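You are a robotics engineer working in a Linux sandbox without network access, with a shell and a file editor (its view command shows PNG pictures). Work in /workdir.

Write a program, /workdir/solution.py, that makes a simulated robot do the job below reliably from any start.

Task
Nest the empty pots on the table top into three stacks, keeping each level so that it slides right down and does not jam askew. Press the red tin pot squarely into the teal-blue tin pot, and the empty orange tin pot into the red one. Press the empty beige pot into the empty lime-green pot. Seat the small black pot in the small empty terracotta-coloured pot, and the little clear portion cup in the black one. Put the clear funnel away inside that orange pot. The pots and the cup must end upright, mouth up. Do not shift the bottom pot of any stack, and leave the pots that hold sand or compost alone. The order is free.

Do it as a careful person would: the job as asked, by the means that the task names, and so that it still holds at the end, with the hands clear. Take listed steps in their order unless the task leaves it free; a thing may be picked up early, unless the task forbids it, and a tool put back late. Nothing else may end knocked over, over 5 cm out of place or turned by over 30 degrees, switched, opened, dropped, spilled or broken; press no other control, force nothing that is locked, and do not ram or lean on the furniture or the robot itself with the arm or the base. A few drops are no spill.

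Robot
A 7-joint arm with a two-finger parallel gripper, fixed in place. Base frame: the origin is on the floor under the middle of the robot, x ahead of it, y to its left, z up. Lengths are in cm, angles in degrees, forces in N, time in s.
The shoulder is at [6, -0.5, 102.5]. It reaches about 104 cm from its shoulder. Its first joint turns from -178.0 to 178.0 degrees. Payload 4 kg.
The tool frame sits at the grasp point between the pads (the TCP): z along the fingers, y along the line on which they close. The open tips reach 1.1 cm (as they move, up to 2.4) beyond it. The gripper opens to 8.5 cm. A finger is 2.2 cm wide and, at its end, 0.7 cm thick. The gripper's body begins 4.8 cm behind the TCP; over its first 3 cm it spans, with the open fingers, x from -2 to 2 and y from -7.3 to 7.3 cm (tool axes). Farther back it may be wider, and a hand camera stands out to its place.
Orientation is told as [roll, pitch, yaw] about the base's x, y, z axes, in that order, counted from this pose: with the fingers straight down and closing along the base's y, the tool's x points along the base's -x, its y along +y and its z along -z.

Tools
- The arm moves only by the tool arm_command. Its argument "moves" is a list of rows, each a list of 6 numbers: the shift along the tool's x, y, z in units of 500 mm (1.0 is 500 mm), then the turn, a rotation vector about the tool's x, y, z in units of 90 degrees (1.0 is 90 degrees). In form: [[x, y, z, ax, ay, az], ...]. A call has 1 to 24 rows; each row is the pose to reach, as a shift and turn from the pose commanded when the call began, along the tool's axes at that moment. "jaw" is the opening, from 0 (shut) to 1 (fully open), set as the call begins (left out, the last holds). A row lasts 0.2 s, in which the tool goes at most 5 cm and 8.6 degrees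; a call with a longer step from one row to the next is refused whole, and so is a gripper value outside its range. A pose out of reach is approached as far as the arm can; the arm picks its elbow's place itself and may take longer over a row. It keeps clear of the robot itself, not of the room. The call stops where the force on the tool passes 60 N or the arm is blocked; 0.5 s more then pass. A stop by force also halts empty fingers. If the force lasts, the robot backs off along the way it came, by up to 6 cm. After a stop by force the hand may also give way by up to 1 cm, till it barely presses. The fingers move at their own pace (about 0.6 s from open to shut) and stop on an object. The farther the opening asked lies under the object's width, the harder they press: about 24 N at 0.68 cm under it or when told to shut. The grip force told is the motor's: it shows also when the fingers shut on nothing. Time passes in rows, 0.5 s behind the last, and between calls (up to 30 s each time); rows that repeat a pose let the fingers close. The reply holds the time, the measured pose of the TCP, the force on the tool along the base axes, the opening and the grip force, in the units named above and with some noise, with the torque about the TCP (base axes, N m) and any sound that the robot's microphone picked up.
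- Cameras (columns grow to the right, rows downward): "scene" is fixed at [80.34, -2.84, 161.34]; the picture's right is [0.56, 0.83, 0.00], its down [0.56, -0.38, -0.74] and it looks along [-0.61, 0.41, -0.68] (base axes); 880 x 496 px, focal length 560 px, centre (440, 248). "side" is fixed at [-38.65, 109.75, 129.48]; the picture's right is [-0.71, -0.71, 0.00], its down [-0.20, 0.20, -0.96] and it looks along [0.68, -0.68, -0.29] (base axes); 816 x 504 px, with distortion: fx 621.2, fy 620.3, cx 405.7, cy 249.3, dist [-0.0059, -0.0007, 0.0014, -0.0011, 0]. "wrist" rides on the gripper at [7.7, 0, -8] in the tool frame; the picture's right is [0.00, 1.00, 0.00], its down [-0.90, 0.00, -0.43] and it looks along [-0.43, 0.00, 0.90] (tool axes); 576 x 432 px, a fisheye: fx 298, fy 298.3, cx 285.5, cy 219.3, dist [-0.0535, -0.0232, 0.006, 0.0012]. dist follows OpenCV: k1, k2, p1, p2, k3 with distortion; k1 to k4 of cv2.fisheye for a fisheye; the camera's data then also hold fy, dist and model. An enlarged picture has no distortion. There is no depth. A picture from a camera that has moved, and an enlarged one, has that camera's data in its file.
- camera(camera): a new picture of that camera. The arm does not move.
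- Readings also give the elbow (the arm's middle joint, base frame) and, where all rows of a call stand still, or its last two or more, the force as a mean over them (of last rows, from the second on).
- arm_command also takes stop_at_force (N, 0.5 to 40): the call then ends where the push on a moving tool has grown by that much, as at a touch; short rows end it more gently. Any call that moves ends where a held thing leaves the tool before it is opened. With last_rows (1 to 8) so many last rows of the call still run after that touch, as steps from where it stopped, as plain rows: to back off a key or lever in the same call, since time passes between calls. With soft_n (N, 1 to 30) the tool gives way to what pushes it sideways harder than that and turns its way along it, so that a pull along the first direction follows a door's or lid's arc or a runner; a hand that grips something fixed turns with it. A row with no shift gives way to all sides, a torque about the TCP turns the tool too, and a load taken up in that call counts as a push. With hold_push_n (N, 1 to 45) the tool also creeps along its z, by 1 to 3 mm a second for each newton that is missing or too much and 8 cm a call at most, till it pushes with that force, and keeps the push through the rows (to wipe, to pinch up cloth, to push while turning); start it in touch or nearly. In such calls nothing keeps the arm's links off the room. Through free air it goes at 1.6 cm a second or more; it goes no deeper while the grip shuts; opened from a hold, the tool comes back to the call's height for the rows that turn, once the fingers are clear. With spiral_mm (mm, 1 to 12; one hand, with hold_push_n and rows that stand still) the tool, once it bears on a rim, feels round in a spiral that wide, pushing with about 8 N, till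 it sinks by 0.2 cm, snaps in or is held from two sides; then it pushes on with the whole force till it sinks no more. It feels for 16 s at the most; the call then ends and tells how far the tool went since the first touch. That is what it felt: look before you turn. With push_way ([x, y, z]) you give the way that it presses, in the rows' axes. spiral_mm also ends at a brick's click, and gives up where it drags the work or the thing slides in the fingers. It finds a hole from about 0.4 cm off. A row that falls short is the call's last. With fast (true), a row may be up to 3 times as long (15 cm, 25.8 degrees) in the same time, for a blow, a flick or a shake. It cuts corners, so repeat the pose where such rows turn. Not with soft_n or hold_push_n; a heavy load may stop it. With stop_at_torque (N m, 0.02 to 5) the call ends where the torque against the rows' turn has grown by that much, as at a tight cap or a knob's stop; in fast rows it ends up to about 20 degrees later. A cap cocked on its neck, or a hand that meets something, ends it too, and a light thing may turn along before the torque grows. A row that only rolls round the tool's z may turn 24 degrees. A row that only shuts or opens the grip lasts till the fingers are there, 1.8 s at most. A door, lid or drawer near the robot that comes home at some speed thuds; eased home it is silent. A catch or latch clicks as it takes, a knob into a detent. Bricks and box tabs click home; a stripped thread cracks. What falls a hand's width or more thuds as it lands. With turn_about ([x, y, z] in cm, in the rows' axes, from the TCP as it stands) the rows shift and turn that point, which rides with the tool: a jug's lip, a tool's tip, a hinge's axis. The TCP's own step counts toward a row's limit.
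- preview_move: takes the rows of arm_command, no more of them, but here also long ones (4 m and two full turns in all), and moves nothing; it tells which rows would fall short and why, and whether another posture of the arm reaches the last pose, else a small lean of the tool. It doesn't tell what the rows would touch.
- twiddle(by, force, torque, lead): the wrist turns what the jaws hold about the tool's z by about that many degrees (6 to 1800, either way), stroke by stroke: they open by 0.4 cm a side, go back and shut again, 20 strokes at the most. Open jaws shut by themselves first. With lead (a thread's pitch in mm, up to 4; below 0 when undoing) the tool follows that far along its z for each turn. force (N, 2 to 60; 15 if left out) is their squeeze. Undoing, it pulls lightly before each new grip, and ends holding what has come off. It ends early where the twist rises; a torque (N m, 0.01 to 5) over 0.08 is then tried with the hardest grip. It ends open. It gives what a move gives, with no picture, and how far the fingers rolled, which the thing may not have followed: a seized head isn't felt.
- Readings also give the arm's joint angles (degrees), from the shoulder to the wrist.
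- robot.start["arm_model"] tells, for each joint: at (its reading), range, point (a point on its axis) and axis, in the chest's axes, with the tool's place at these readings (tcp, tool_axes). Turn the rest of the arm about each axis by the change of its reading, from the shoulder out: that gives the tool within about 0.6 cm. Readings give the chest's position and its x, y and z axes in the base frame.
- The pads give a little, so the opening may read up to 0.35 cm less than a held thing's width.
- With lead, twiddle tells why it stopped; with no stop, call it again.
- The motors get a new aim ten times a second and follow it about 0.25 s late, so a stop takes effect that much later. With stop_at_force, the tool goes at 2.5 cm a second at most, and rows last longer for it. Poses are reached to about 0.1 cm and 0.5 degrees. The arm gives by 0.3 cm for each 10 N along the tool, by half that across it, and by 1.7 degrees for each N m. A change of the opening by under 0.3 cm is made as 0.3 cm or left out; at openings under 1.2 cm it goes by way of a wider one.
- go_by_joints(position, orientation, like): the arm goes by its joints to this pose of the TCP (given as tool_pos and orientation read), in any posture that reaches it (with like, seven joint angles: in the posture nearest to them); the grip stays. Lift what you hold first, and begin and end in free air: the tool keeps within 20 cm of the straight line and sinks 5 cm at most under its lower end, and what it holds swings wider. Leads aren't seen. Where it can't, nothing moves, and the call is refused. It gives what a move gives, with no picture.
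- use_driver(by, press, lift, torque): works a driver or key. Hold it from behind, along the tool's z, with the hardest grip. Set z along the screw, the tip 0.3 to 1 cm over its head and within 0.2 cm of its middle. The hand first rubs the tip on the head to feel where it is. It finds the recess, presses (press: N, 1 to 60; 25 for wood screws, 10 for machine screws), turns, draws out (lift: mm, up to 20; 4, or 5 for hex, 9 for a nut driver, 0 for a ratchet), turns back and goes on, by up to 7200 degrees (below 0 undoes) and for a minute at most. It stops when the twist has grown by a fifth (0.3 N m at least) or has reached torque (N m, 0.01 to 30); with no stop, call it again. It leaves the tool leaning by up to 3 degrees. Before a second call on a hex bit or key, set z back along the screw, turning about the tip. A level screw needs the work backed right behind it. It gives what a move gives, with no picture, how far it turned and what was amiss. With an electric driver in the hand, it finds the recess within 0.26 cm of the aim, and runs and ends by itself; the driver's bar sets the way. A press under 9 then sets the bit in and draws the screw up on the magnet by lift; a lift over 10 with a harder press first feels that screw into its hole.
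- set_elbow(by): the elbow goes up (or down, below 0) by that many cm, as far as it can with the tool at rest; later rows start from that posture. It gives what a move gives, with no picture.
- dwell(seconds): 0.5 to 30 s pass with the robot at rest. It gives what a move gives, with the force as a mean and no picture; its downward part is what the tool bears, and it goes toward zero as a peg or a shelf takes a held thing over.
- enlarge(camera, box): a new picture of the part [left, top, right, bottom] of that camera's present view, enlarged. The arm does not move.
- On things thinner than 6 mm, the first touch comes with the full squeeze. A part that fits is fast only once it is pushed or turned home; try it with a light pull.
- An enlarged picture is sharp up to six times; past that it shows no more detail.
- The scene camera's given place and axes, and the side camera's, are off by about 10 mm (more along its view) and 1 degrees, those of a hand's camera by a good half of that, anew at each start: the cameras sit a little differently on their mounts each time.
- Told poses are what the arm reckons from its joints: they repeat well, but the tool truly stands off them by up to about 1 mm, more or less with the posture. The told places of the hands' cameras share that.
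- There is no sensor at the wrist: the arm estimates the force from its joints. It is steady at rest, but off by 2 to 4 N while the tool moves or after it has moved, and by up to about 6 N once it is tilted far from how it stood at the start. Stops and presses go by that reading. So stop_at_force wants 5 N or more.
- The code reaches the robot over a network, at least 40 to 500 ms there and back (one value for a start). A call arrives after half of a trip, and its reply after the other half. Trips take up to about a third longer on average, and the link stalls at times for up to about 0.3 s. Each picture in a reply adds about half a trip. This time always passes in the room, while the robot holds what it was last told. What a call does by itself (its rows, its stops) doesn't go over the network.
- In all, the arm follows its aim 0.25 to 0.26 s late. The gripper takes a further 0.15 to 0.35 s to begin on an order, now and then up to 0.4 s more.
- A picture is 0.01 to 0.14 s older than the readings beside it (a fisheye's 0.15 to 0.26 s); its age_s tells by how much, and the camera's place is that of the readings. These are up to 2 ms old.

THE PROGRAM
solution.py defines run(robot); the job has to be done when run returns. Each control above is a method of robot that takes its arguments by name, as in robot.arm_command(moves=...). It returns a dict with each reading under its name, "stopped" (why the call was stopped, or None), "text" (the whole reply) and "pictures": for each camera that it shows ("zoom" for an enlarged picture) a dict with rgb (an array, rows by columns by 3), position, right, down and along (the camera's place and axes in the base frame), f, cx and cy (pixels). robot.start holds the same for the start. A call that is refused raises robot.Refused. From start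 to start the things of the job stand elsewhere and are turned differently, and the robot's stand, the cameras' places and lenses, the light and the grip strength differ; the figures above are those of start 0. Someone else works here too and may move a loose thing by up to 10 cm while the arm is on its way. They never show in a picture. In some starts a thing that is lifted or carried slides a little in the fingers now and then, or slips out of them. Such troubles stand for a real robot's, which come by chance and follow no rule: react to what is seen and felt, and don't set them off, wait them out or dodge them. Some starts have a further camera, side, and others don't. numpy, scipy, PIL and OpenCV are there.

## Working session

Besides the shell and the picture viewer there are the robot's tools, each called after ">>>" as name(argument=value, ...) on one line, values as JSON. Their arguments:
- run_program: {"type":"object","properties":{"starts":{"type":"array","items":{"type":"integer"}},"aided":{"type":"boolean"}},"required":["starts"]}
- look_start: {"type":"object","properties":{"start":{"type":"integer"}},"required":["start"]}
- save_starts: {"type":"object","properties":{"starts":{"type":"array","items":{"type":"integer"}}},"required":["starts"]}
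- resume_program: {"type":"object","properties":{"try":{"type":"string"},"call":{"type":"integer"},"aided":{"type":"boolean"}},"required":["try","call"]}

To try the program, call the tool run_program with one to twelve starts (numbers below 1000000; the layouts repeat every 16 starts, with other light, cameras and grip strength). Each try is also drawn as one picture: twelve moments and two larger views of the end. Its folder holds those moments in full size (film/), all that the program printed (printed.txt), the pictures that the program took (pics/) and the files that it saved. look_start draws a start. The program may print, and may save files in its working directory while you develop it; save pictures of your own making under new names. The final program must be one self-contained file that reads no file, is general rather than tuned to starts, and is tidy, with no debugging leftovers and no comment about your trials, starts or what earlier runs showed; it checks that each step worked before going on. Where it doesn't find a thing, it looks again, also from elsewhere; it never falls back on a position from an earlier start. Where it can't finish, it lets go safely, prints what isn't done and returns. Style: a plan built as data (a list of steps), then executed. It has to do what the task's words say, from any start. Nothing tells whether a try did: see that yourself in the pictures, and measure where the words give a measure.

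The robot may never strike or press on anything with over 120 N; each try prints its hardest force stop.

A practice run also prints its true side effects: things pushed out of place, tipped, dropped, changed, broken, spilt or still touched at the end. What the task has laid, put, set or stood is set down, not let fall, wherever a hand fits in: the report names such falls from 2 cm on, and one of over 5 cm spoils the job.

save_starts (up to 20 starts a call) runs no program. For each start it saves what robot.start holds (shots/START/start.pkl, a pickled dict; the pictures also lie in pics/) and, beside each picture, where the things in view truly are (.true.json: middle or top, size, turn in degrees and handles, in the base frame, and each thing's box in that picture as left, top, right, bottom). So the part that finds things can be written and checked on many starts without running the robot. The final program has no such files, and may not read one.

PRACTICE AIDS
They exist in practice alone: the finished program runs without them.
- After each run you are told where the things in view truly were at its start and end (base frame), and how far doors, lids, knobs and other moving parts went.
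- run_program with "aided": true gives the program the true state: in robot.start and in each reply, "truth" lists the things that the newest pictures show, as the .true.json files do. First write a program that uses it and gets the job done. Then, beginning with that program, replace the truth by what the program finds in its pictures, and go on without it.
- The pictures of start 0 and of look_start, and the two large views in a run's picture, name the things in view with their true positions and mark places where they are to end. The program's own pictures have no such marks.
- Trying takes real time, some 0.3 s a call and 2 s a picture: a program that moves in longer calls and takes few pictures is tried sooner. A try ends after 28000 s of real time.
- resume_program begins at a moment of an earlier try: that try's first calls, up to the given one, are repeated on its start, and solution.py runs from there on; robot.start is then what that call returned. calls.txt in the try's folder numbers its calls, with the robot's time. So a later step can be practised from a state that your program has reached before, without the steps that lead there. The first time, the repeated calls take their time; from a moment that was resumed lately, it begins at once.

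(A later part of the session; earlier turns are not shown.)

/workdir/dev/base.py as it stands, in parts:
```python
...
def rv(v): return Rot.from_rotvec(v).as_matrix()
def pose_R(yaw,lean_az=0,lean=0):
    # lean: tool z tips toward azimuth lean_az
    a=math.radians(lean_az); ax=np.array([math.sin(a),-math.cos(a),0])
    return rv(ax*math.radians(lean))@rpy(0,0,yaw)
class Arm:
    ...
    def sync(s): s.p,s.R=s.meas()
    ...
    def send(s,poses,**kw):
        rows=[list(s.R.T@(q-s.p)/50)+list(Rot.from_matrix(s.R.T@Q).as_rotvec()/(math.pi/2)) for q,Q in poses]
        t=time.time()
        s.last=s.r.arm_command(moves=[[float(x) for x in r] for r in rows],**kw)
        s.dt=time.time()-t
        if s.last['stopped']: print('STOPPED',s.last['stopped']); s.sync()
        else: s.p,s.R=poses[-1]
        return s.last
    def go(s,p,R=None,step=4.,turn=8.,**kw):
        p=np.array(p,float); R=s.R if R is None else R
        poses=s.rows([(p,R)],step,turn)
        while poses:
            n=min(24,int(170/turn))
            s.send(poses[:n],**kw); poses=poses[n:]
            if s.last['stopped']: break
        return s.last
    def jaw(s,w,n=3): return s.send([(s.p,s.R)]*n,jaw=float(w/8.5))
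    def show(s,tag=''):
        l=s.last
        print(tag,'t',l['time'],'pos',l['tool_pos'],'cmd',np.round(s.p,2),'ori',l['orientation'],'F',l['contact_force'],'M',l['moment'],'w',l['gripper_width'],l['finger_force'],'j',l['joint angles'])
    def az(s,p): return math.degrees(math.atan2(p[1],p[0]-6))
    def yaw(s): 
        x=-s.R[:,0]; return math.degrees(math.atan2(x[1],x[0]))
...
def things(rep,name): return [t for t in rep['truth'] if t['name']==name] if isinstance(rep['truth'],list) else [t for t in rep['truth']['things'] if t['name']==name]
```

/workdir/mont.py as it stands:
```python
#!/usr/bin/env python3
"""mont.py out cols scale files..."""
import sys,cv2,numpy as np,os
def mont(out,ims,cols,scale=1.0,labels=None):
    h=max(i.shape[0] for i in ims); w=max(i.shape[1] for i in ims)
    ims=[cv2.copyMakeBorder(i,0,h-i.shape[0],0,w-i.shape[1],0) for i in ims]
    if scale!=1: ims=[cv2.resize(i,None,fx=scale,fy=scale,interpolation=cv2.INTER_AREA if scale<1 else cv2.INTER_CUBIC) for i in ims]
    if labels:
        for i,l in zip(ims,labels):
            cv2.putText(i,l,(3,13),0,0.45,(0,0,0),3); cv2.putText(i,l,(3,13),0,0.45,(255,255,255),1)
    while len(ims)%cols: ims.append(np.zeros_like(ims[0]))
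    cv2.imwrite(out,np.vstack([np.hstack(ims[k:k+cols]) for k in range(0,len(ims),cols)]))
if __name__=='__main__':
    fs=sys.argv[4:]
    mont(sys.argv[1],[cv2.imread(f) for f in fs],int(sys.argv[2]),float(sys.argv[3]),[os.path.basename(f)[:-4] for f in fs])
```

```bash
cd /workdir; cat >> dev/base.py <<'E'
UP=np.array([0,0,1.])
def rim_grasp(top,r,taper,az,depth,flip=1,beta=0):
    u=np.array([math.cos(math.radians(az)),math.sin(math.radians(az)),0]); al=math.radians(taper)
    d=-(UP*math.cos(al)+u*math.sin(al)); y=flip*(u*math.cos(al)-UP*math.sin(al))
    R=np.array([np.cross(y,d),y,d]).T@rv([0,math.radians(beta),0])
    return np.array(top)+u*r+d*depth-R[:,2]*2.4,R
def near(rep,name,xy):
    return min(things(rep,name),key=lambda t:np.hypot(t['centre'][0]-xy[0],t['centre'][1]-xy[1]))
def tr(rep,*names):
    for t in rep['truth']:
        if any(n in t['name'] for n in names): print('      ',t['name'],t['centre'],t['yaw'],t['tilt'],t['foot_top_z'])
def goto(a,p,R,**kw):
    # long turn the way joint 7 allows
    p=np.array(p,float)
    y0=a.yaw(); x=-R[:,0]; y1=math.degrees(math.atan2(x[1],x[0])); a0=a.az(a.p); a1=a.az(p)
    d=((y1-a1)%360+a1)-((y0-a0)%360+a0)
    n=max(1,math.ceil(abs(d)/100)); p0=a.p.copy(); Ra=a.R.copy()
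    rest=Rot.from_matrix((rv(UP*math.radians(d))@Ra).T@R).as_rotvec()
    for i in range(1,n+1): a.go(p0+(p-p0)*i/n,rv(UP*math.radians(d*i/n))@Ra@rv(rest*i/n),**kw)
E
cat > dev/e2.py <<'E'
def nest(a,robot,src,dst,r,taper,h,az,depth,flip,clear,names):
    p,R=rim_grasp(src,r,taper,az,depth,flip)
    goto(a,p+UP*12,R); a.jaw(3.0); a.go(p-R[:,2]*5); a.go(p,step=2); a.show('at')
    a.jaw(0,5); a.show('shut'); tr(a.last,*names)
    a.go(p+UP*2,step=1); a.show('lift');tr(a.last,*names)
    q=p+np.array(dst)-np.array(src); q[2]=clear+h+p[2]-src[2]
    a.go([p[0],p[1],q[2]],step=3); a.go(q,step=3); a.show('over')
    robot.camera(camera='wrist'); r_=robot.camera(camera='side'); tr(r_,*names)
    a.go(q-UP*(h*0.55),step=1.5,stop_at_force=6); a.show('in');tr(a.last,*names)
    a.go(a.p-UP*10,step=0.5,stop_at_force=8); a.show('down'); print(a.last['text'][:200]); tr(a.last,*names)
    robot.camera(camera='wrist'); r_=robot.camera(camera='side'); tr(r_,*names)
    a.jaw(2.0); a.show('open'); tr(a.last,*names)
    a.go(a.p-a.R[:,2]*8); tr(a.last,*names)
def run(robot):
    a=Arm(robot)
    nest(a,robot,[47.5,45.4,98.4],[26.2,40.3,98.2],6.0,6.8,13.4,-110,2.0,1,100,['tin'])
    robot.enlarge(camera='side',box=[350,190,500,360])
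    # press on rim with shut fingers
    a.go(a.p+UP*3)
    t=near(a.last,'tin plant pot',[26.2,40.3]); 
    nest(a,robot,[37.5,22.7,98.2],[26.2,40.3,101],6.0,6.8,13.2,-110,2.0,1,104,['tin'])
    robot.enlarge(camera='side',box=[350,190,500,360])
    a.go([30,40,115])
    nest(a,robot,[46.4,61.7,95.6],[31.8,55.9,96],5.6,7.5,10.6,-100,2.0,1,98,['fibre'])
    robot.enlarge(camera='side',box=[250,220,400,390])
E
cat dev/base.py dev/e2.py > solution.py
```

```text
(no output)
```

>>> run_program(starts=[0], aided=true)

```text
start 0: the program ran to its end; ended at 85 s after 54 calls; force stops 0; side effects: beige pot was not pressed home; picture: runs/003_start0/film.png
truly, at the start (base frame, cm): tin plant pot middle [47.5, 45.4, 91.7], turned -25.0 degrees; tin plant pot middle [26.2, 40.3, 91.6], turned 135.0 degrees; tin plant pot middle [37.5, 22.7, 91.6], turned 44.0 degrees; fibre plant pot middle [46.4, 61.7, 90.3], turned 135.0 degrees; fibre plant pot middle [31.8, 55.9, 90.5], turned 135.0 degrees; spare nursery pot middle [61.5, 43.1, 88.1], turned 135.0 degrees; spare nursery pot middle [11.6, 76.2, 88.1], turned -43.0 degrees; portion cup middle [7.8, 68.6, 87.1], turned 135.0 degrees; funnel middle [20.9, 61.8, 86.6], turned 100.0 degrees; planting stick middle [25.3, 26.2, 85.2], turned 99.0 degrees; cork stopper middle [17.8, 26.2, 87.2], turned -175.0 degrees
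truly, at the end (base frame, cm): tin plant pot middle [26.2, 40.5, 95.5], turned -21.0 degrees; tin plant pot middle [26.1, 40.6, 91.6], turned 134.0 degrees; tin plant pot middle [26.2, 40.5, 98.4], turned 45.0 degrees; fibre plant pot middle [31.7, 54.6, 92.6], turned 130.0 degrees; fibre plant pot middle [31.7, 54.6, 90.5], turned 130.0 degrees; spare nursery pot middle [61.5, 43.1, 88.1], turned 135.0 degrees; spare nursery pot middle [11.6, 76.2, 88.1], turned -43.0 degrees; portion cup middle [7.8, 68.6, 87.1], turned 135.0 degrees; funnel middle [20.9, 61.8, 86.6], turned 100.0 degrees; pebble middle [12.5, 52.3, 90.9], turned -57.0 degrees; planting stick middle [26.8, 63.8, 85.2], turned 78.0 degrees; pebble middle [17.7, 60.7, 85.9], turned 173.0 degrees; moss scrap middle [28.9, 66.4, 85.4], turned -156.0 degrees; terrarium middle [4.3, 52.5, 98.5], turned 135.0 degrees; pebble middle [3.3, 55.1, 91.0], turned -176.0 degrees; planting stick middle [52.2, 49.8, 85.2], turned 105.0 degrees
.1, 43.7, -1.7, 79.3, -64.2]
       fibre plant pot [45.5, 60.7, 90.3] 143.0 0 [85.0, 95.6]
       fibre plant pot [31.8, 55.9, 90.5] 135.0 0 [85.0, 96.0]
lift t 68.9 pos [44.59, 55.14, 98.08] cmd [45.42 56.13 98.  ] ori [-6.9, -0.1, 169.5] F [2.1, -0.2, -2.9] M [0.04, 0.17, -0.28] w 0.36 19.6 j [52.9, 50.6, -1.9, 40.1, -1.6, 83.1, -64.4]
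       fibre plant pot [45.5, 60.6, 91.9] 143.0 2 [86.4, 97.5]
       fibre plant pot [31.8, 55.9, 90.5] 135.0 0 [85.0, 96.0]
over t 76.5 pos [29.89, 49.55, 109.13] cmd [ 30.82  50.33 109.  ] ori [-7.3, 0.2, 169.5] F [1.7, -2.2, -0.3] M [0.37, 0.2, -0.09] w 0.27 19.5 j [97.4, 43.1, 81.6, 63.3, -49.4, 98.6, -43.5]
       fibre plant pot [30.9, 55.1, 102.3] 144.0 2 [96.8, 107.9]
       fibre plant pot [31.8, 55.9, 90.5] 135.0 0 [85.0, 96.0]
STOPPED stopped in row 2: the force on the tool changed by as much as was asked; the commanded pose now lies on the row's line, as far along as the tool got
in t 79.3 pos [29.92, 49.51, 107.53] cmd [ 29.92  49.51 107.53] ori [-7.3, 0.1, 169.5] F [0.1, -1.8, 0.7] M [0.35, -0.04, 0.02] w 0.27 19.1 j [98.0, 43.5, 80.9, 66.1, -49.3, 96.3, -42.4]
       fibre plant pot [30.9, 55.1, 100.8] 144.0 2 [95.2, 106.3]
       fibre plant pot [31.8, 55.8, 90.6] 134.0 1 [85.0, 96.1]
STOPPED stopped in row 3: the force on the tool changed by as much as was asked; the commanded pose now lies on the row's line, as far along as the tool got
down t 80.6 pos [30.02, 49.58, 107.49] cmd [ 30.02  49.58 107.49] ori [-7.2, 0.1, 169.5] F [1.6, -2.0, -0.4] M [0.39, 0.14, -0.16] w 0.27 19.0 j [97.8, 43.5, 80.5, 66.0, -49.1, 96.1, -42.6]
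time: 80.6
tool_pos: [30.02, 49.58, 107.49]
orientation: [-7.2, 0.1, 169.5]
contact_force: [1.6, -2.0, -0.4]
moment: [0.39, 0.14, -0.16]
gripper_width: 0.27
finger_force: 19.0
joint angles: [97.8, 43.
       fibre plant pot [30.9, 55.1, 100.7] 144.0 2 [95.2, 106.2]
       fibre plant pot [31.8, 55.7, 90.5] 133.0 0 [85.0, 96.1]
       fibre plant pot [30.9, 55.1, 100.7] 144.0 2 [95.2, 106.2]
       fibre plant pot [31.8, 55.7, 90.5] 133.0 0 [85.0, 96.1]
open t 83.2 pos [29.92, 49.6, 107.49] cmd [ 30.02  49.58 107.49] ori [-7.2, 0.1, 169.5] F [1.8, -2.0, -0.5] M [0.43, 0.16, -0.19] w 1.99 0.1 j [97.9, 43.4, 80.5, 66.0, -49.1, 96.1, -42.7]
       fibre plant pot [31.7, 54.6, 92.6] 130.0 0 [87.3, 98.0]
       fibre plant pot [31.7, 54.6, 90.5] 130.0 0 [85.0, 96.0]
       fibre plant pot [31.7, 54.6, 92.6] 130.0 0 [87.3, 98.0]
       fibre plant pot [31.7, 54.6, 90.5] 130.0 0 [85.0, 96.0]
```

```bash
cd /workdir; d=$(ls -d runs/* | tail -1); cut -c1-230 $d/printed.txt; ls $d/pics | grep png
```

```text
at t 11.3 pos [45.44, 39.7, 98.78] cmd [45.43 39.72 98.8 ] ori [-6.8, 0.1, 160.0] F [1.3, 0.1, 0.0] M [0.11, 0.15, -0.02] w 3.0 0.0 j [44.8, 32.1, 2.5, 73.7, -4.7, 68.2, -61.2]
shut t 13.5 pos [45.45, 39.73, 98.79] cmd [45.43 39.72 98.8 ] ori [-6.8, 0.1, 160.0] F [1.2, -0.5, -0.6] M [0.22, 0.13, -0.08] w 0.4 20.7 j [44.8, 32.1, 2.5, 73.7, -4.7, 68.1, -61.3]
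       tin plant pot [47.4, 45.6, 91.7] -23.0 0 [85.0, 98.5]
       tin plant pot [26.2, 40.3, 91.6] 135.0 0 [85.0, 98.2]
       tin plant pot [37.5, 22.7, 91.6] 44.0 0 [85.0, 98.2]
       planting stick [52.2, 49.8, 85.2] 105.0 0 [85.0, 85.5]
       planting stick [25.3, 26.2, 85.2] 99.0 0 [85.0, 85.5]
       planting stick [26.8, 63.8, 85.2] 78.0 0 [85.0, 85.5]
lift t 14.8 pos [45.41, 39.7, 100.88] cmd [ 45.43  39.72 100.8 ] ori [-6.8, 0.1, 160.0] F [1.4, -2.4, -0.3] M [0.39, 0.15, -0.17] w 0.4 6.5 j [44.9, 31.3, 2.6, 71.1, -4.6, 71.5, -61.6]
       tin plant pot [47.2, 45.2, 92.1] -22.0 5 [84.7, 99.5]
       tin plant pot [26.2, 40.3, 91.6] 135.0 0 [85.0, 98.2]
       tin plant pot [37.5, 22.7, 91.6] 44.0 0 [85.0, 98.2]
       planting stick [52.2, 49.8, 85.2] 105.0 0 [85.0, 85.5]
       planting stick [25.3, 26.2, 85.2] 99.0 0 [85.0, 85.5]
       planting stick [26.8, 63.8, 85.2] 78.0 0 [85.0, 85.5]
over t 18.9 pos [24.12, 34.61, 113.77] cmd [ 24.13  34.62 113.8 ] ori [-6.7, 0.1, 160.1] F [3.2, -0.6, -2.1] M [0.36, 0.41, -0.13] w 0.36 20.4 j [58.7, 5.6, -3.2, 84.1, -0.5, 83.6, -81.7]
       tin plant pot [26.1, 40.3, 105.2] -21.0 3 [98.0, 112.3]
       tin plant pot [26.2, 40.3, 91.6] 135.0 0 [85.0, 98.2]
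       tin plant pot [37.5, 22.7, 91.6] 44.0 0 [85.0, 98.2]
       planting stick [25.3, 26.2, 85.2] 99.0 0 [85.0, 85.5]
       planting stick [26.8, 63.8, 85.2] 78.0 0 [85.0, 85.5]
in t 23.4 pos [24.18, 34.63, 106.46] cmd [ 24.13  34.62 106.43] ori [-6.7, 0.1, 160.0] F [2.4, -1.5, -2.0] M [0.32, 0.37, 0.03] w 0.36 20.5 j [58.0, 6.8, -3.8, 96.2, -0.5, 70.3, -81.6]
       tin plant pot [26.1, 40.4, 97.8] -21.0 3 [90.7, 105.0]
       tin plant pot [26.2, 40.3, 91.6] 135.0 0 [85.0, 98.2]
       tin plant pot [37.5, 22.7, 91.6] 44.0 0 [85.0, 98.2]
       planting stick [25.3, 26.2, 85.2] 99.0 0 [85.0, 85.5]
       planting stick [26.8, 63.8, 85.2] 78.0 0 [85.0, 85.5]
STOPPED stopped in row 8: the force on the tool changed by as much as was asked; the commanded pose now lies on the row's line, as far along as the tool got
down t 25.7 pos [24.18, 34.55, 103.77] cmd [ 24.18  34.55 103.77] ori [-6.8, 0.1, 160.0] F [0.0, -0.9, 0.8] M [0.07, 0.01, -0.07] w 0.36 20.0 j [57.8, 7.6, -4.1, 100.4, -0.4, 65.3, -81.6]
time: 25.7
tool_pos: [24.18, 34.55, 103.77]
orientation: [-6.8, 0.1, 160.0]
contact_force: [0.0, -0.9, 0.8]
moment: [0.07, 0.01, -0.07]
gripper_width: 0.36
finger_force: 20.0
joint angles: [57.8, 7.6,
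       tin plant pot [26.1, 40.6, 95.5] -21.0 0 [88.8, 102.2]
       tin plant pot [26.1, 40.6, 91.7] 134.0 1 [85.0, 98.4]
       tin plant pot [37.5, 22.7, 91.6] 44.0 0 [85.0, 98.2]
       planting stick [25.3, 26.2, 85.2] 99.0 0 [85.0, 85.5]
       planting stick [26.8, 63.8, 85.2] 78.0 0 [85.0, 85.5]
       tin plant pot [26.1, 40.6, 95.5] -21.0 0 [88.8, 102.2]
       tin plant pot [26.1, 40.6, 91.7] 134.0 1 [85.0, 98.4]
       tin plant pot [37.5, 22.7, 91.6] 44.0 0 [85.0, 98.2]
       planting stick [25.3, 26.2, 85.2] 99.0 0 [85.0, 85.5]
       planting stick [26.8, 63.8, 85.2] 78.0 0 [85.0, 85.5]
open t 28.4 pos [24.08, 34.6, 103.79] cmd [ 24.18  34.55 103.77] ori [-6.8, 0.1, 160.0] F [0.8, -0.5, -0.8] M [0.15, 0.13, 0.06] w 1.99 0.0 j [57.9, 7.7, -4.1, 100.3, -0.3, 65.3, -81.8]
       tin plant pot [26.0, 40.5, 95.5] -21.0 0 [88.7, 102.2]
       tin plant pot [26.0, 40.6, 91.6] 134.0 0 [85.0, 98.2]
       tin plant pot [37.5, 22.7, 91.6] 44.0 0 [85.0, 98.2]
       planting stick [25.3, 26.2, 85.2] 99.0 0 [85.0, 85.5]
       planting stick [26.8, 63.8, 85.2] 78.0 0 [85.0, 85.5]
       tin plant pot [26.0, 40.5, 95.5] -21.0 0 [88.7, 102.2]
       tin plant pot [26.0, 40.6, 91.6] 134.0 0 [85.0, 98.2]
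       tin plant pot [37.5, 22.7, 91.6] 44.0 0 [85.0, 98.2]
       planting stick [25.3, 26.2, 85.2] 99.0 0 [85.0, 85.5]
       planting stick [26.8, 63.8, 85.2] 78.0 0 [85.0, 85.5]
at t 37.2 pos [35.42, 17.08, 98.49] cmd [35.43 17.02 98.6 ] ori [-6.7, 0.0, 160.0] F [1.7, -1.0, 0.1] M [0.29, 0.12, 0.05] w 3.0 0.1 j [35.7, 4.9, 10.9, 114.0, -6.8, 56.6, -41.4]
shut t 39.6 pos [35.41, 17.08, 98.57] cmd [35.43 17.02 98.6 ] ori [-6.9, 0.1, 160.0] F [1.6, -1.7, 0.9] M [0.42, -0.05, -0.06] w 0.57 22.2 j [35.7, 4.7, 10.9, 114.1, -6.8, 56.5, -41.4]
       tin plant pot [26.0, 40.5, 95.5] -21.0 0 [88.7, 102.2]
       tin plant pot [26.0, 40.6, 91.6] 134.0 0 [85.0, 98.2]
       tin plant pot [37.5, 22.8, 91.7] 45.0 0 [85.0, 98.3]
       planting stick [25.3, 26.2, 85.2] 99.0 0 [85.0, 85.5]
       planting stick [52.2, 49.8, 85.2] 105.0 0 [85.0, 85.5]
lift t 40.8 pos [35.4, 17.08, 100.61] cmd [ 35.43  17.02 100.6 ] ori [-6.7, 0.1, 160.0] F [1.5, 0.5, -0.6] M [-0.13, 0.09, -0.28] w 0.88 2.5 j [35.8, 3.4, 10.7, 111.3, -6.0, 60.6, -42.4]
       tin plant pot [26.0, 40.5, 95.5] -21.0 0 [88.7, 102.2]
       tin plant pot [26.0, 40.6, 91.6] 134.0 0 [85.0, 98.2]
       tin plant pot [37.1, 21.6, 92.4] 44.0 12 [84.1, 100.7]
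       planting stick [25.3, 26.2, 85.2] 99.0 0 [85.0, 85.5]
       planting stick [52.2, 49.8, 85.2] 105.0 0 [85.0, 85.5]
over t 45.1 pos [24.06, 34.67, 117.58] cmd [ 24.13  34.62 117.6 ] ori [-6.8, -0.2, 160.1] F [2.2, -1.3, -1.1] M [0.28, 0.4, -0.21] w 0.57 22.7 j [53.8, 6.2, -8.7, 76.6, -0.2, 90.6, -82.3]
       tin plant pot [26.0, 40.5, 95.5] -21.0 0 [88.7, 102.2]
       tin plant pot [26.0, 40.6, 91.6] 134.0 0 [85.0, 98.2]
       tin plant pot [26.2, 40.3, 110.4] 45.0 1 [103.5, 117.2]
       planting stick [25.3, 26.2, 85.2] 99.0 0 [85.0, 85.5]
       planting stick [26.8, 63.8, 85.2] 78.0 0 [85.0, 85.5]
in t 49.6 pos [24.15, 34.66, 110.31] cmd [ 24.13  34.62 110.34] ori [-6.8, -0.2, 160.0] F [2.3, -1.4, -0.6] M [0.28, 0.19, 0.12] w 0.57 23.0 j [53.1, 6.1, -9.1, 90.0, -0.2, 77.3, -82.1]
       tin plant pot [26.0, 40.5, 95.5] -21.0 0 [88.7, 102.2]
       tin plant pot [26.0, 40.6, 91.6] 134.0 0 [85.0, 98.2]
       tin plant pot [26.2, 40.4, 103.1] 45.0 1 [96.3, 109.9]
       planting stick [25.3, 26.2, 85.2] 99.0 0 [85.0, 85.5]
       planting stick [26.8, 63.8, 85.2] 78.0 0 [85.0, 85.5]
STOPPED stopped in row 12: the force on the tool changed by as much as was asked; the commanded pose now lies on the row's line, as far along as the tool got
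down t 52.8 pos [24.1, 34.67, 105.49] cmd [ 24.1   34.67 105.49] ori [-7.3, -0.2, 160.1] F [0.9, -0.8, -1.0] M [0.27, 0.13, 0.11] w 0.57 22.9 j [57.9, 6.7, -3.7, 98.2, -1.0, 67.8, -81.1]
time: 52.8
tool_pos: [24.1, 34.67, 105.49]
orientation: [-7.3, -0.2, 160.1]
contact_force: [0.9, -0.8, -1.0]
moment: [0.27, 0.13, 0.11]
gripper_width: 0.57
finger_force: 22.9
joint angles: [57.9, 6.7,
       tin plant pot [26.2, 40.5, 95.5] -20.0 0 [88.7, 102.2]
       tin plant pot [26.1, 40.6, 91.6] 134.0 0 [85.0, 98.2]
       tin plant pot [26.2, 40.5, 98.4] 45.0 0 [91.8, 105.0]
       planting stick [25.3, 26.2, 85.2] 99.0 0 [85.0, 85.5]
       planting stick [26.8, 63.8, 85.2] 78.0 0 [85.0, 85.5]
       tin plant pot [26.2, 40.6, 95.5] -20.0 0 [88.7, 102.2]
       tin plant pot [26.1, 40.6, 91.6] 134.0 0 [85.0, 98.2]
       tin plant pot [26.2, 40.5, 98.4] 45.0 0 [91.8, 105.1]
       planting stick [25.3, 26.2, 85.2] 99.0 0 [85.0, 85.5]
       planting stick [26.8, 63.8, 85.2] 78.0 0 [85.0, 85.5]
open t 55.5 pos [24.1, 34.69, 105.5] cmd [ 24.1   34.67 105.49] ori [-6.8, -0.3, 160.1] F [-0.2, -0.4, -1.2] M [0.25, -0.11, 0.05] w 1.99 0.0 j [57.9, 7.1, -3.7, 97.7, -1.0, 68.5, -81.1]
       tin plant pot [26.2, 40.5, 95.5] -21.0 0 [88.7, 102.2]
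       tin plant pot [26.1, 40.6, 91.6] 134.0 0 [85.0, 98.2]
       tin plant pot [26.2, 40.5, 98.4] 45.0 0 [91.8, 105.1]
       planting stick [25.3, 26.2, 85.2] 99.0 0 [85.0, 85.5]
       planting stick [26.8, 63.8, 85.2] 78.0 0 [85.0, 85.5]
       tin plant pot [26.2, 40.5, 95.5] -21.0 0 [88.7, 102.2]
       tin plant pot [26.1, 40.6, 91.6] 134.0 0 [85.0, 98.2]
       tin plant pot [26.2, 40.5, 98.4] 45.0 0 [91.8, 105.1]
       planting stick [25.3, 26.2, 85.2] 99.0 0 [85.0, 85.5]
       planting stick [26.8, 63.8, 85.2] 78.0 0 [85.0, 85.5]
at t 65.6 pos [44.57, 55.16, 96.18] cmd [45.42 56.13 96.  ] ori [-7.1, -0.1, 169.5] F [0.4, -0.7, 0.7] M [0.16, 0.05, 0.02] w 3.0 0.1 j [52.8, 50.7, -2.0, 43.5, -1.6, 79.4, -64.3]
shut t 67.8 pos [44.63, 55.12, 96.3] cmd [45.42 56.13 96.  ] ori [-7.3, -0.1, 169.4] F [3.3, -1.8, 2.3] M [0.32, 0.5, -0.13] w 0.36 20.0 j [52.6, 50.5, -2.1, 43.7, -1.7, 79.3, -64.2]
       fibre plant pot [45.5, 60.7, 90.3] 143.0 0 [85.0, 95.6]
       fibre plant pot [31.8, 55.9, 90.5] 135.0 0 [85.0, 96.0]
lift t 68.9 pos [44.59, 55.14, 98.08] cmd [45.42 56.13 98.  ] ori [-6.9, -0.1, 169.5] F [2.1, -0.2, -2.9] M [0.04, 0.17, -0.28] w 0.36 19.6 j [52.9, 50.6, -1.9, 40.1, -1.6, 83.1, -64.4]
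       fibre plant pot [45.5, 60.6, 91.9] 143.0 2 [86.4, 97.5]
       fibre plant pot [31.8, 55.9, 90.5] 135.0 0 [85.0, 96.0]
over t 76.5 pos [29.89, 49.55, 109.13] cmd [ 30.82  50.33 109.  ] ori [-7.3, 0.2, 169.5] F [1.7, -2.2, -0.3] M [0.37, 0.2, -0.09] w 0.27 19.5 j [97.4, 43.1, 81.6, 63.3, -49.4, 98.6, -43.5]
       fibre plant pot [30.9, 55.1, 102.3] 144.0 2 [96.8, 107.9]
       fibre plant pot [31.8, 55.9, 90.5] 135.0 0 [85.0, 96.0]
STOPPED stopped in row 2: the force on the tool changed by as much as was asked; the commanded pose now lies on the row's line, as far along as the tool got
in t 79.3 pos [29.92, 49.51, 107.53] cmd [ 29.92  49.51 107.53] ori [-7.3, 0.1, 169.5] F [0.1, -1.8, 0.7] M [0.35, -0.04, 0.02] w 0.27 19.1 j [98.0, 43.5, 80.9, 66.1, -49.3, 96.3, -42.4]
       fibre plant pot [30.9, 55.1, 100.8] 144.0 2 [95.2, 106.3]
       fibre plant pot [31.8, 55.8, 90.6] 134.0 1 [85.0, 96.1]
STOPPED stopped in row 3: the force on the tool changed by as much as was asked; the commanded pose now lies on the row's line, as far along as the tool got
down t 80.6 pos [30.02, 49.58, 107.49] cmd [ 30.02  49.58 107.49] ori [-7.2, 0.1, 169.5] F [1.6, -2.0, -0.4] M [0.39, 0.14, -0.16] w 0.27 19.0 j [97.8, 43.5, 80.5, 66.0, -49.1, 96.1, -42.6]
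time: 80.6
tool_pos: [30.02, 49.58, 107.49]
orientation: [-7.2, 0.1, 169.5]
contact_force: [1.6, -2.0, -0.4]
moment: [0.39, 0.14, -0.16]
gripper_width: 0.27
finger_force: 19.0
joint angles: [97.8, 43.
       fibre plant pot [30.9, 55.1, 100.7] 144.0 2 [95.2, 106.2]
       fibre plant pot [31.8, 55.7, 90.5] 133.0 0 [85.0, 96.1]
       fibre plant pot [30.9, 55.1, 100.7] 144.0 2 [95.2, 106.2]
       fibre plant pot [31.8, 55.7, 90.5] 133.0 0 [85.0, 96.1]
open t 83.2 pos [29.92, 49.6, 107.49] cmd [ 30.02  49.58 107.49] ori [-7.2, 0.1, 169.5] F [1.8, -2.0, -0.5] M [0.43, 0.16, -0.19] w 1.99 0.1 j [97.9, 43.4, 80.5, 66.0, -49.1, 96.1, -42.7]
       fibre plant pot [31.7, 54.6, 92.6] 130.0 0 [87.3, 98.0]
       fibre plant pot [31.7, 54.6, 90.5] 130.0 0 [85.0, 96.0]
       fibre plant pot [31.7, 54.6, 92.6] 130.0 0 [87.3, 98.0]
       fibre plant pot [31.7, 54.6, 90.5] 130.0 0 [85.0, 96.0]
000_scene.png
000_side.png
000_wrist.png
013_wrist.png
014_side.png
018_wrist.png
019_side.png
022_zoom.png
035_wrist.png
036_side.png
040_wrist.png
041_side.png
045_zoom.png
058_wrist.png
059_side.png
063_wrist.png
064_side.png
067_zoom.png
```

```bash
cd /workdir; P=runs/003_start0/pics; python3 mont.py v/a.png 3 1 $P/013_wrist.png $P/018_wrist.png $P/035_wrist.png $P/040_wrist.png $P/058_wrist.png $P/063_wrist.png; python3 mont.py v/b.png 2 0.9 $P/014_side.png $P/036_side.png $P/045_zoom.png $P/067_zoom.png
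```

```text
(no output)
```

View /workdir/v/a.png

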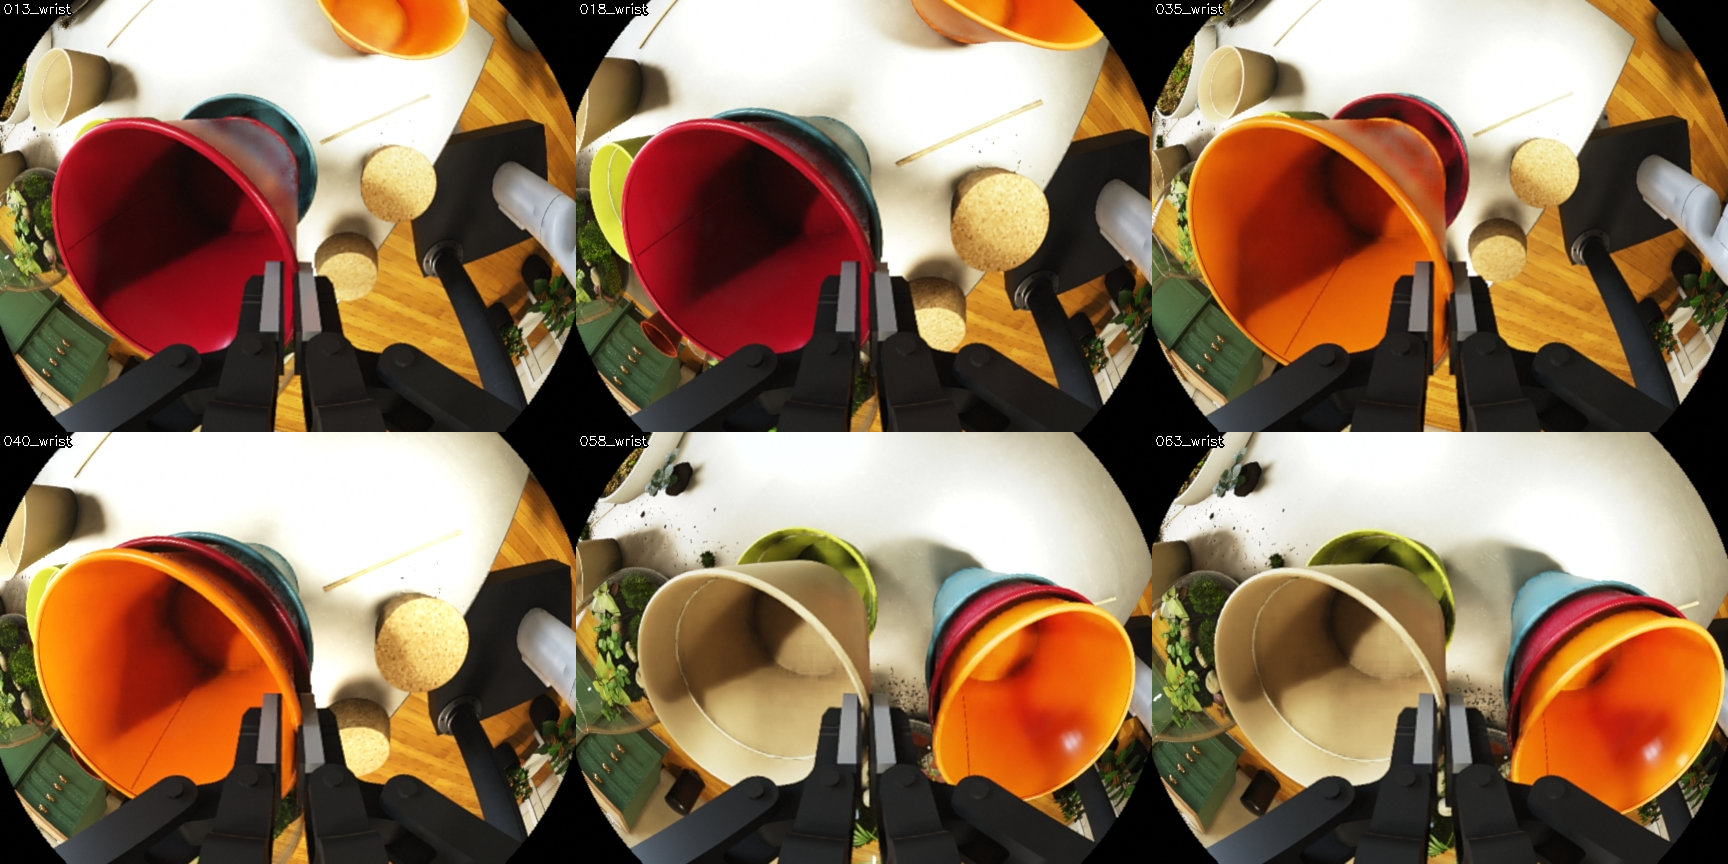

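View /workdir/v/b.png

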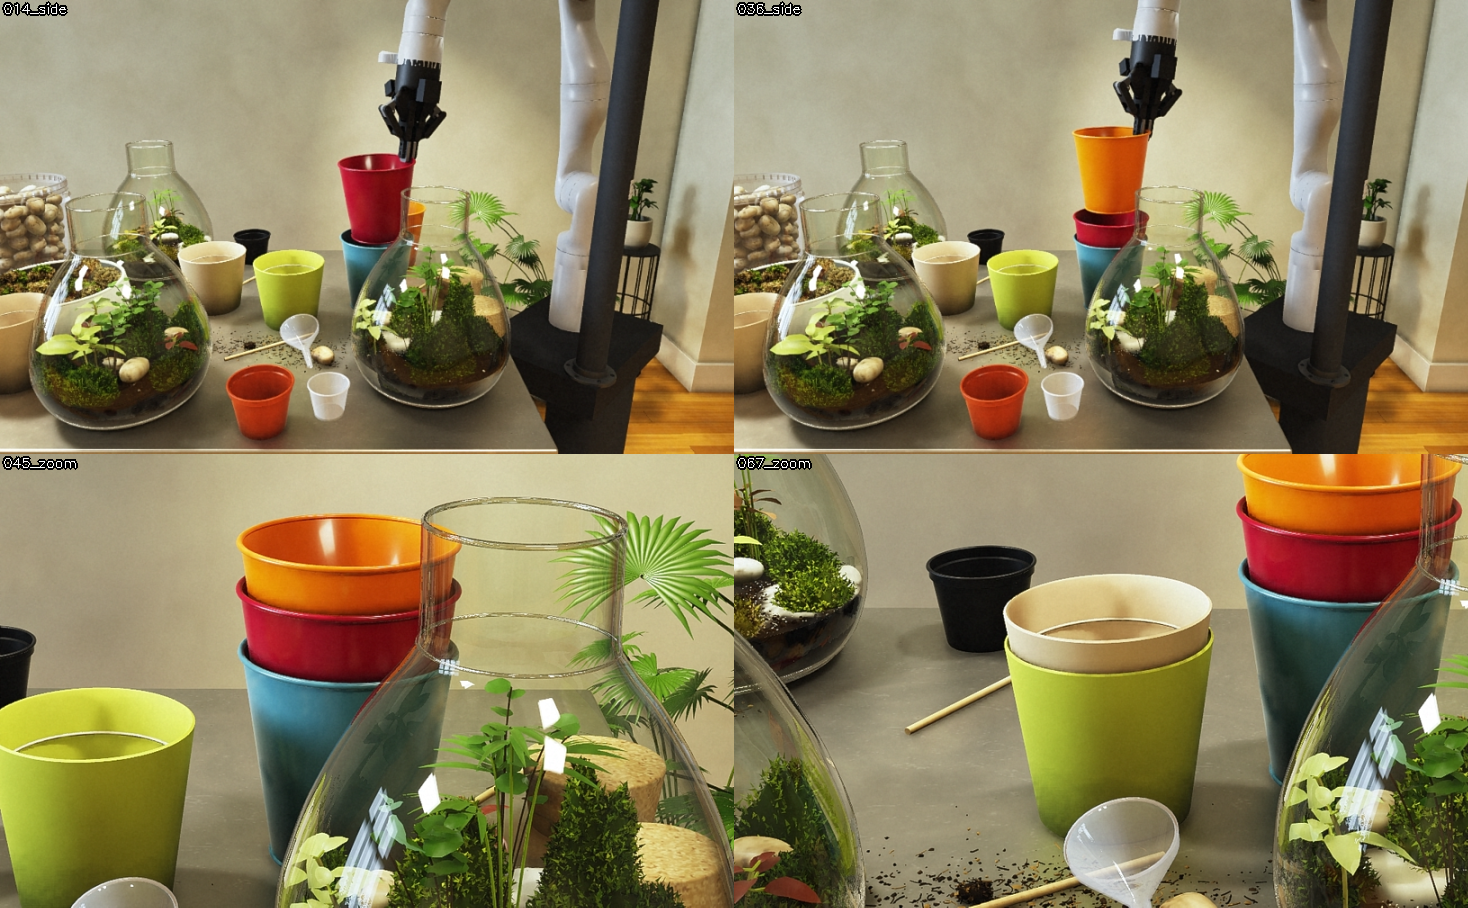

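```bash
cd /workdir; python3 - <<'E'
s=open('dev/base.py').read()
s=s.replace("""        if s.last['stopped']: print('STOPPED',s.last['stopped']); s.sync()
        else: s.p,s.R=poses[-1]
""","""        if s.last['stopped']: log('STOPPED',s.last['stopped'][:70])
        elif np.linalg.norm(np.array(s.last['tool_pos'])-poses[-1][0])>0.5: log('SHORT',np.round(poses[-1][0],1),s.last['tool_pos'])
        s.sync()
""")
s=s.replace("""print(tag,'t',l['time'],'pos',l['tool_pos'],'cmd',np.round(s.p,2),'ori'""","""log(tag,'t',l['time'],'pos',l['tool_pos'],'ori'""").replace(""",'M',l['moment']""","").replace(""",'j',l['joint angles'])""",""",'j',[round(x) for x in l['joint angles']])""")
s=s[:s.index("def tr(")]+'''def tr(rep,*names):
    log('      ',*[f"{t['centre']} t{t['tilt']} {t['foot_top_z']};" for t in rep['truth'] if any(t['name'].startswith(n) for n in names)])
_L=open('log.txt','w')
def log(*a): print(*a,file=_L,flush=True)
def view_R(az,lean=25.5,spin=0):
    return pose_R(az+180,az,lean)@rv([0,0,math.radians(spin)])
def view(a,cam,lean=25.5,spin=0):
    R=view_R(a.az(cam),lean,spin); goto(a,np.array(cam)-R@[7.7,0,-8],R); a.r.dwell(seconds=0.5); return a.r.camera(camera='wrist')
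'''+s[s.index("def goto("):]
s+='''
def zoom_at(robot,pic,name,P,half):
    q=(np.array(P)-pic['position']); q=np.array([q@pic['right'],q@pic['down'],q@pic['along']])
    if pic.get('model')=='fisheye':
        r=np.hypot(q[0],q[1]); t=math.atan2(r,q[2]); k=pic['dist']; uv=q[:2]/r*t*(1+k[0]*t*t+k[1]*t**4)
    else: uv=q[:2]/q[2]
    uv=uv*pic['f']+[pic['cx'],pic['cy']]; h=half*pic['f']/np.linalg.norm(q); H,W=pic['rgb'].shape[:2]
    return robot.enlarge(camera=name,box=[int(max(0,uv[0]-h)),int(max(0,uv[1]-h)),int(min(W,uv[0]+h)),int(min(H,uv[1]+h))])
'''
open('dev/base.py','w').write(s)
E
cat > dev/e3.py <<'E'
def nest(a,robot,src,dst,r,taper,h,az,depth,flip,clear,names,opening=3.0,beta=0,via=(),az2=None,presses=(),stop=5):
    p,R=rim_grasp(src,r,taper,az,depth,flip,beta)
    goto(a,[p[0],p[1],a.p[2]] if a.p[2]<p[2]+8 else p-R[:,2]*8,R); a.jaw(opening); a.go(p-R[:,2]*5,R); a.go(p,R,step=2); a.show('at')
    a.jaw(0,5); a.show('shut'); tr(a.last,*names)
    a.go(p+UP*2,R,step=1); a.show('lift');tr(a.last,*names)
    q,Q=rim_grasp(dst,r,taper,az if az2 is None else az2,depth,flip,beta); q[2]=clear+h+p[2]-src[2]
    a.go([p[0],p[1],q[2]],R,step=3)
    for v in via: a.go(v,step=3)
    a.go(q,Q,step=3); a.go(q,Q); a.show('over'); tr(a.last,*names)
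    robot.camera(camera='wrist')
    a.go(q-UP*(clear-85+0.5),Q,step=0.25,stop_at_force=stop); a.show('down'); tr(a.last,*names)
    for F in presses:
        a.send([(a.p,a.R)]*8,hold_push_n=F,push_way=[float(x) for x in a.R.T@-UP]); a.show('press %d'%F); tr(a.last,*names); log(a.last['text'][:a.last['text'].index('time:')])
    robot.camera(camera='wrist')
    a.jaw(1.2); a.show('open'); tr(a.last,*names)
    a.go(a.p-a.R[:,2]*6); tr(a.last,*names)
def run(robot):
    a=Arm(robot); side=robot.start['pictures']['side']
    a.go([30,25,120]); goto(a,[30,30,118],pose_R(135)); a.jaw(1.0); zoom_at(robot,side,'side',a.p+UP*8,14)
    goto(a,[30,30,118],pose_R(225)); zoom_at(robot,side,'side',a.p+UP*8,14); a.jaw(8.5)
    r=view(a,[21,62,129]); a.show('view'); zoom_at(robot,r['pictures']['wrist'],'wrist',[20.9,61.8,86.6],7)
    a.go([35,45,118]); 
    nest(a,robot,[46.4,61.7,95.6],[31.8,55.9,96],5.6,7.5,10.6,-125,1.5,1,98,['fibre'],presses=(5,10,15,20,30))
    a.go([40,40,112]); goto(a,[55,38,108],pose_R(120,35,8)); robot.camera(camera='scene')
    nest(a,robot,[61.5,43.1,91.2],[11.6,76.2,91.2],3.6,8,6.2,35,0.9,-1,88+6,['spare'],via=([57,40,108],[38,48,108],[22,62,108],[15,70,102]),az2=85,opening=2.0,beta=0) if 0 else None
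    nest(a,robot,[61.5,43.1,91.2],[11.6,76.2,91.2],3.6,8,6.2,-145,0.9,1,92.5,['spare'],via=([52,36,108],[36,50,108],[22,62,106]),az2=-80,opening=2.0)
    zoom_at(robot,side,'side',[11,72,90],10)
E
cat dev/base.py dev/e3.py > solution.py
```

```text
(no output)
```

>>> run_program(starts=[0], aided=true)

```text
start 0: the program ran to its end; ended at 106 s after 57 calls; force stops 0; side effects: none; picture: runs/004_start0/film.png
truly, at the start (base frame, cm): tin plant pot middle [47.5, 45.4, 91.7], turned -25.0 degrees; tin plant pot middle [26.2, 40.3, 91.6], turned 135.0 degrees; tin plant pot middle [37.5, 22.7, 91.6], turned 44.0 degrees; fibre plant pot middle [46.4, 61.7, 90.3], turned 135.0 degrees; fibre plant pot middle [31.8, 55.9, 90.5], turned 135.0 degrees; spare nursery pot middle [61.5, 43.1, 88.1], turned 135.0 degrees; spare nursery pot middle [11.6, 76.2, 88.1], turned -43.0 degrees; portion cup middle [7.8, 68.6, 87.1], turned 135.0 degrees; funnel middle [20.9, 61.8, 86.6], turned 100.0 degrees; planting stick middle [25.3, 26.2, 85.2], turned 99.0 degrees; cork stopper middle [17.8, 26.2, 87.2], turned -175.0 degrees
truly, at the end (base frame, cm): tin plant pot middle [47.5, 45.4, 91.7], turned -25.0 degrees; tin plant pot middle [26.2, 40.3, 91.6], turned 135.0 degrees; tin plant pot middle [37.5, 22.7, 91.6], turned 44.0 degrees; fibre plant pot middle [31.8, 56.0, 92.8], turned 139.0 degrees; fibre plant pot middle [31.8, 56.0, 90.5], turned 136.0 degrees; spare nursery pot middle [11.8, 76.0, 90.4], turned -162.0 degrees; spare nursery pot middle [11.8, 76.0, 88.1], turned -45.0 degrees; portion cup middle [7.8, 68.6, 87.1], turned 135.0 degrees; funnel middle [20.9, 61.8, 86.6], turned 100.0 degrees; pebble middle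 [17.7, 60.7, 85.9], turned 173.0 degrees; pebble middle [30.3, 77.5, 91.0], turned -157.0 degrees; pebble middle [3.3, 55.1, 91.0], turned -176.0 degrees; pebble middle [25.4, 85.8, 91.1], turned -57.0 degrees; pebble middle [12.5, 52.3, 90.9], turned -57.0 degrees; planting stick middle [26.8, 63.8, 85.2], turned 78.0 degrees; moss scrap middle [28.9, 66.4, 85.4], turned -156.0 degrees
```

```bash
cd /workdir; d=$(ls -d runs/* | tail -1); cut -c1-230 $d/log.txt; ls $d/pics | grep png | xargs
```

```text
view t 21.6 pos [20.13, 58.47, 118.45] ori [0.1, 25.5, -103.4] F [1.3, -1.1, -1.2] w 8.53 0.1 j [59, 25, -31, 58, 17, 75, -10]
at t 36.0 pos [43.12, 57.03, 96.42] ori [-7.4, -0.1, 145.3] F [1.4, -0.2, -1.0] w 3.04 0.0 j [55, 51, -5, 42, 4, 79, -93]
shut t 38.6 pos [43.12, 57.04, 96.46] ori [-7.6, -0.1, 145.2] F [1.6, 0.4, -1.4] w 0.53 22.1 j [55, 51, -5, 43, 4, 79, -94]
       [46.4, 61.7, 90.3] t0 [85.0, 95.6]; [31.8, 55.9, 90.5] t0 [85.0, 96.0];
lift t 40.0 pos [43.06, 57.0, 98.5] ori [-7.3, -0.1, 145.3] F [0.5, -0.6, -2.0] w 0.53 21.9 j [55, 51, -5, 39, 4, 83, -93]
       [46.2, 61.6, 92.2] t1 [86.8, 97.7]; [31.8, 55.9, 90.5] t0 [85.0, 96.0];
SHORT [ 43.1  57.  109.5] [43.1, 56.9, 108.13]
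over t 45.1 pos [28.56, 51.23, 109.46] ori [-7.5, -0.2, 145.2] F [2.1, -1.1, 0.1] w 0.48 22.4 j [67, 29, 1, 59, 1, 84, -101]
       [31.7, 55.9, 102.7] t2 [97.2, 108.2]; [31.8, 55.9, 90.5] t0 [85.0, 96.0];
STOPPED stopped in row 21: the force on the tool changed by as much as was ask
down t 55.9 pos [28.51, 51.19, 99.49] ori [-7.6, -0.2, 145.1] F [2.8, -1.2, -0.9] w 0.48 21.8 j [67, 31, 1, 75, 1, 67, -102]
       [31.8, 56.0, 92.9] t0 [87.6, 98.2]; [31.8, 56.0, 90.5] t0 [85.0, 96.0];
press 5 t 58.3 pos [28.52, 51.2, 99.46] ori [-7.7, 0.1, 145.1] F [3.3, -3.2, 5.0] w 0.48 22.4 j [68, 31, 1, 75, 1, 67, -102]
       [31.8, 56.0, 92.9] t0 [87.5, 98.2]; [31.8, 56.0, 90.5] t0 [85.0, 96.0];

press 10 t 60.6 pos [28.52, 51.22, 99.44] ori [-7.9, 0.1, 145.0] F [2.8, -4.1, 9.1] w 0.48 22.0 j [68, 31, 1, 75, 1, 67, -102]
       [31.8, 56.0, 92.9] t0 [87.5, 98.2]; [31.8, 56.0, 90.5] t0 [85.0, 96.0];

press 15 t 63.0 pos [28.53, 51.25, 99.41] ori [-8.1, 0.1, 145.0] F [2.5, -3.8, 13.4] w 0.48 22.2 j [68, 31, 1, 75, 1, 66, -102]
       [31.8, 56.0, 92.8] t0 [87.5, 98.2]; [31.8, 56.0, 90.5] t0 [85.0, 96.1];

press 20 t 65.3 pos [28.54, 51.28, 99.37] ori [-8.4, 0.1, 145.0] F [2.2, -4.4, 18.5] w 0.48 21.7 j [68, 31, 1, 76, 1, 66, -102]
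       [31.8, 56.1, 92.8] t1 [87.5, 98.2]; [31.8, 56.1, 90.5] t0 [85.0, 96.1];

press 30 t 67.7 pos [28.55, 51.37, 99.05] ori [-8.8, -0.1, 145.0] F [1.4, -2.9, 27.4] w 0.48 21.7 j [68, 31, 1, 76, 1, 64, -102]
       [31.9, 56.2, 92.8] t1 [87.4, 98.2]; [31.8, 56.2, 90.5] t0 [85.0, 96.1];

open t 70.3 pos [28.6, 51.45, 99.0] ori [-8.8, -0.1, 145.0] F [4.0, 0.6, 0.0] w 1.2 0.1 j [68, 31, 1, 76, 1, 65, -102]
       [31.9, 56.2, 92.8] t0 [87.5, 98.1]; [31.9, 56.2, 90.5] t0 [85.0, 96.0];
SHORT [ 28.1  50.7 104.9] [28.02, 50.5, 102.98]
       [31.8, 56.0, 92.8] t0 [87.5, 98.1]; [31.8, 56.0, 90.5] t0 [85.0, 96.0];
at t 80.7 pos [58.36, 40.89, 92.52] ori [-8.0, 0.2, 125.3] F [0.4, -0.9, -0.6] w 1.99 0.0 j [41, 48, 8, 55, -6, 69, -90]
shut t 83.1 pos [58.36, 40.86, 92.53] ori [-8.1, 0.2, 124.7] F [1.6, -1.9, 0.0] w 0.53 21.4 j [42, 48, 8, 55, -6, 69, -90]
       [61.5, 42.9, 88.1] t0 [85.0, 91.3]; [11.6, 76.2, 88.1] t0 [85.0, 91.2];
lift t 84.4 pos [58.43, 40.94, 94.65] ori [-7.8, -0.3, 125.2] F [1.4, -3.5, -1.0] w 0.53 21.4 j [41, 48, 8, 52, -6, 73, -90]
       [61.5, 43.0, 90.2] t1 [87.0, 93.4]; [11.6, 76.2, 88.1] t0 [85.0, 91.2];
SHORT [ 12.3  72.4 100.2] [12.63, 71.86, 100.36]
SHORT [ 12.3  72.4 100.2] [12.45, 71.98, 100.24]
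over t 95.5 pos [12.45, 71.98, 100.24] ori [-8.4, 0.2, -171.6] F [2.9, 0.0, -0.9] w 0.53 21.2 j [84, 67, -1, 2, -1, 104, -76]
       [12.0, 75.7, 95.8] t1 [92.6, 99.0]; [11.6, 76.2, 88.1] t0 [85.0, 91.2];
STOPPED stopped in row 5: the force on the tool changed by as much as was aske
down t 102.5 pos [12.38, 72.4, 94.88] ori [-8.1, -0.1, -170.6] F [3.6, -1.1, -0.9] w 0.53 21.3 j [84, 62, -2, 21, 0, 88, -75]
       [11.8, 76.1, 90.4] t1 [87.2, 93.7]; [11.8, 76.0, 88.1] t0 [85.0, 91.3];
open t 104.5 pos [12.34, 72.29, 94.87] ori [-8.1, -0.1, -170.6] F [4.4, -0.4, -0.5] w 1.2 0.1 j [84, 62, -2, 22, 0, 88, -75]
       [11.8, 76.0, 90.4] t1 [87.2, 93.6]; [11.8, 76.0, 88.1] t0 [85.0, 91.2];
       [11.8, 76.0, 90.4] t1 [87.2, 93.6]; [11.8, 76.0, 88.1] t0 [85.0, 91.2];
000_scene.png 000_side.png 000_wrist.png 007_zoom.png 010_zoom.png 015_wrist.png 016_zoom.png 032_wrist.png 043_wrist.png 050_scene.png 066_wrist.png 070_wrist.png 073_zoom.png
```

```bash
cd /workdir; P=runs/004_start0/pics; python3 mont.py v/a.png 3 1 $P/007_zoom.png $P/010_zoom.png $P/016_zoom.png $P/015_wrist.png $P/066_wrist.png $P/073_zoom.png; sed -n 15,45p runs/004_start0/calls.txt | xargs
```

```text
15 28.2 s arm_command 16 30.9 s arm_command 17 33.5 s arm_command 18 34.7 s arm_command 19 36.0 s arm_command 20 38.6 s arm_command 21 40.0 s arm_command 22 41.8 s arm_command 23 44.2 s arm_command 24 45.1 s arm_command 25 45.4 s camera 26 50.5 s arm_command 27 55.9 s arm_command 28 58.3 s arm_command 29 60.6 s arm_command 30 63.0 s arm_command 31 65.3 s arm_command 32 67.7 s arm_command 33 68.0 s camera 34 70.3 s arm_command 35 71.5 s arm_command 36 73.3 s arm_command 37 75.0 s arm_command 38 75.2 s camera 39 76.8 s arm_command 40 78.3 s arm_command 41 79.3 s arm_command 42 80.7 s arm_command 43 83.1 s arm_command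 44 84.4 s arm_command 45 85.6 s arm_command
```

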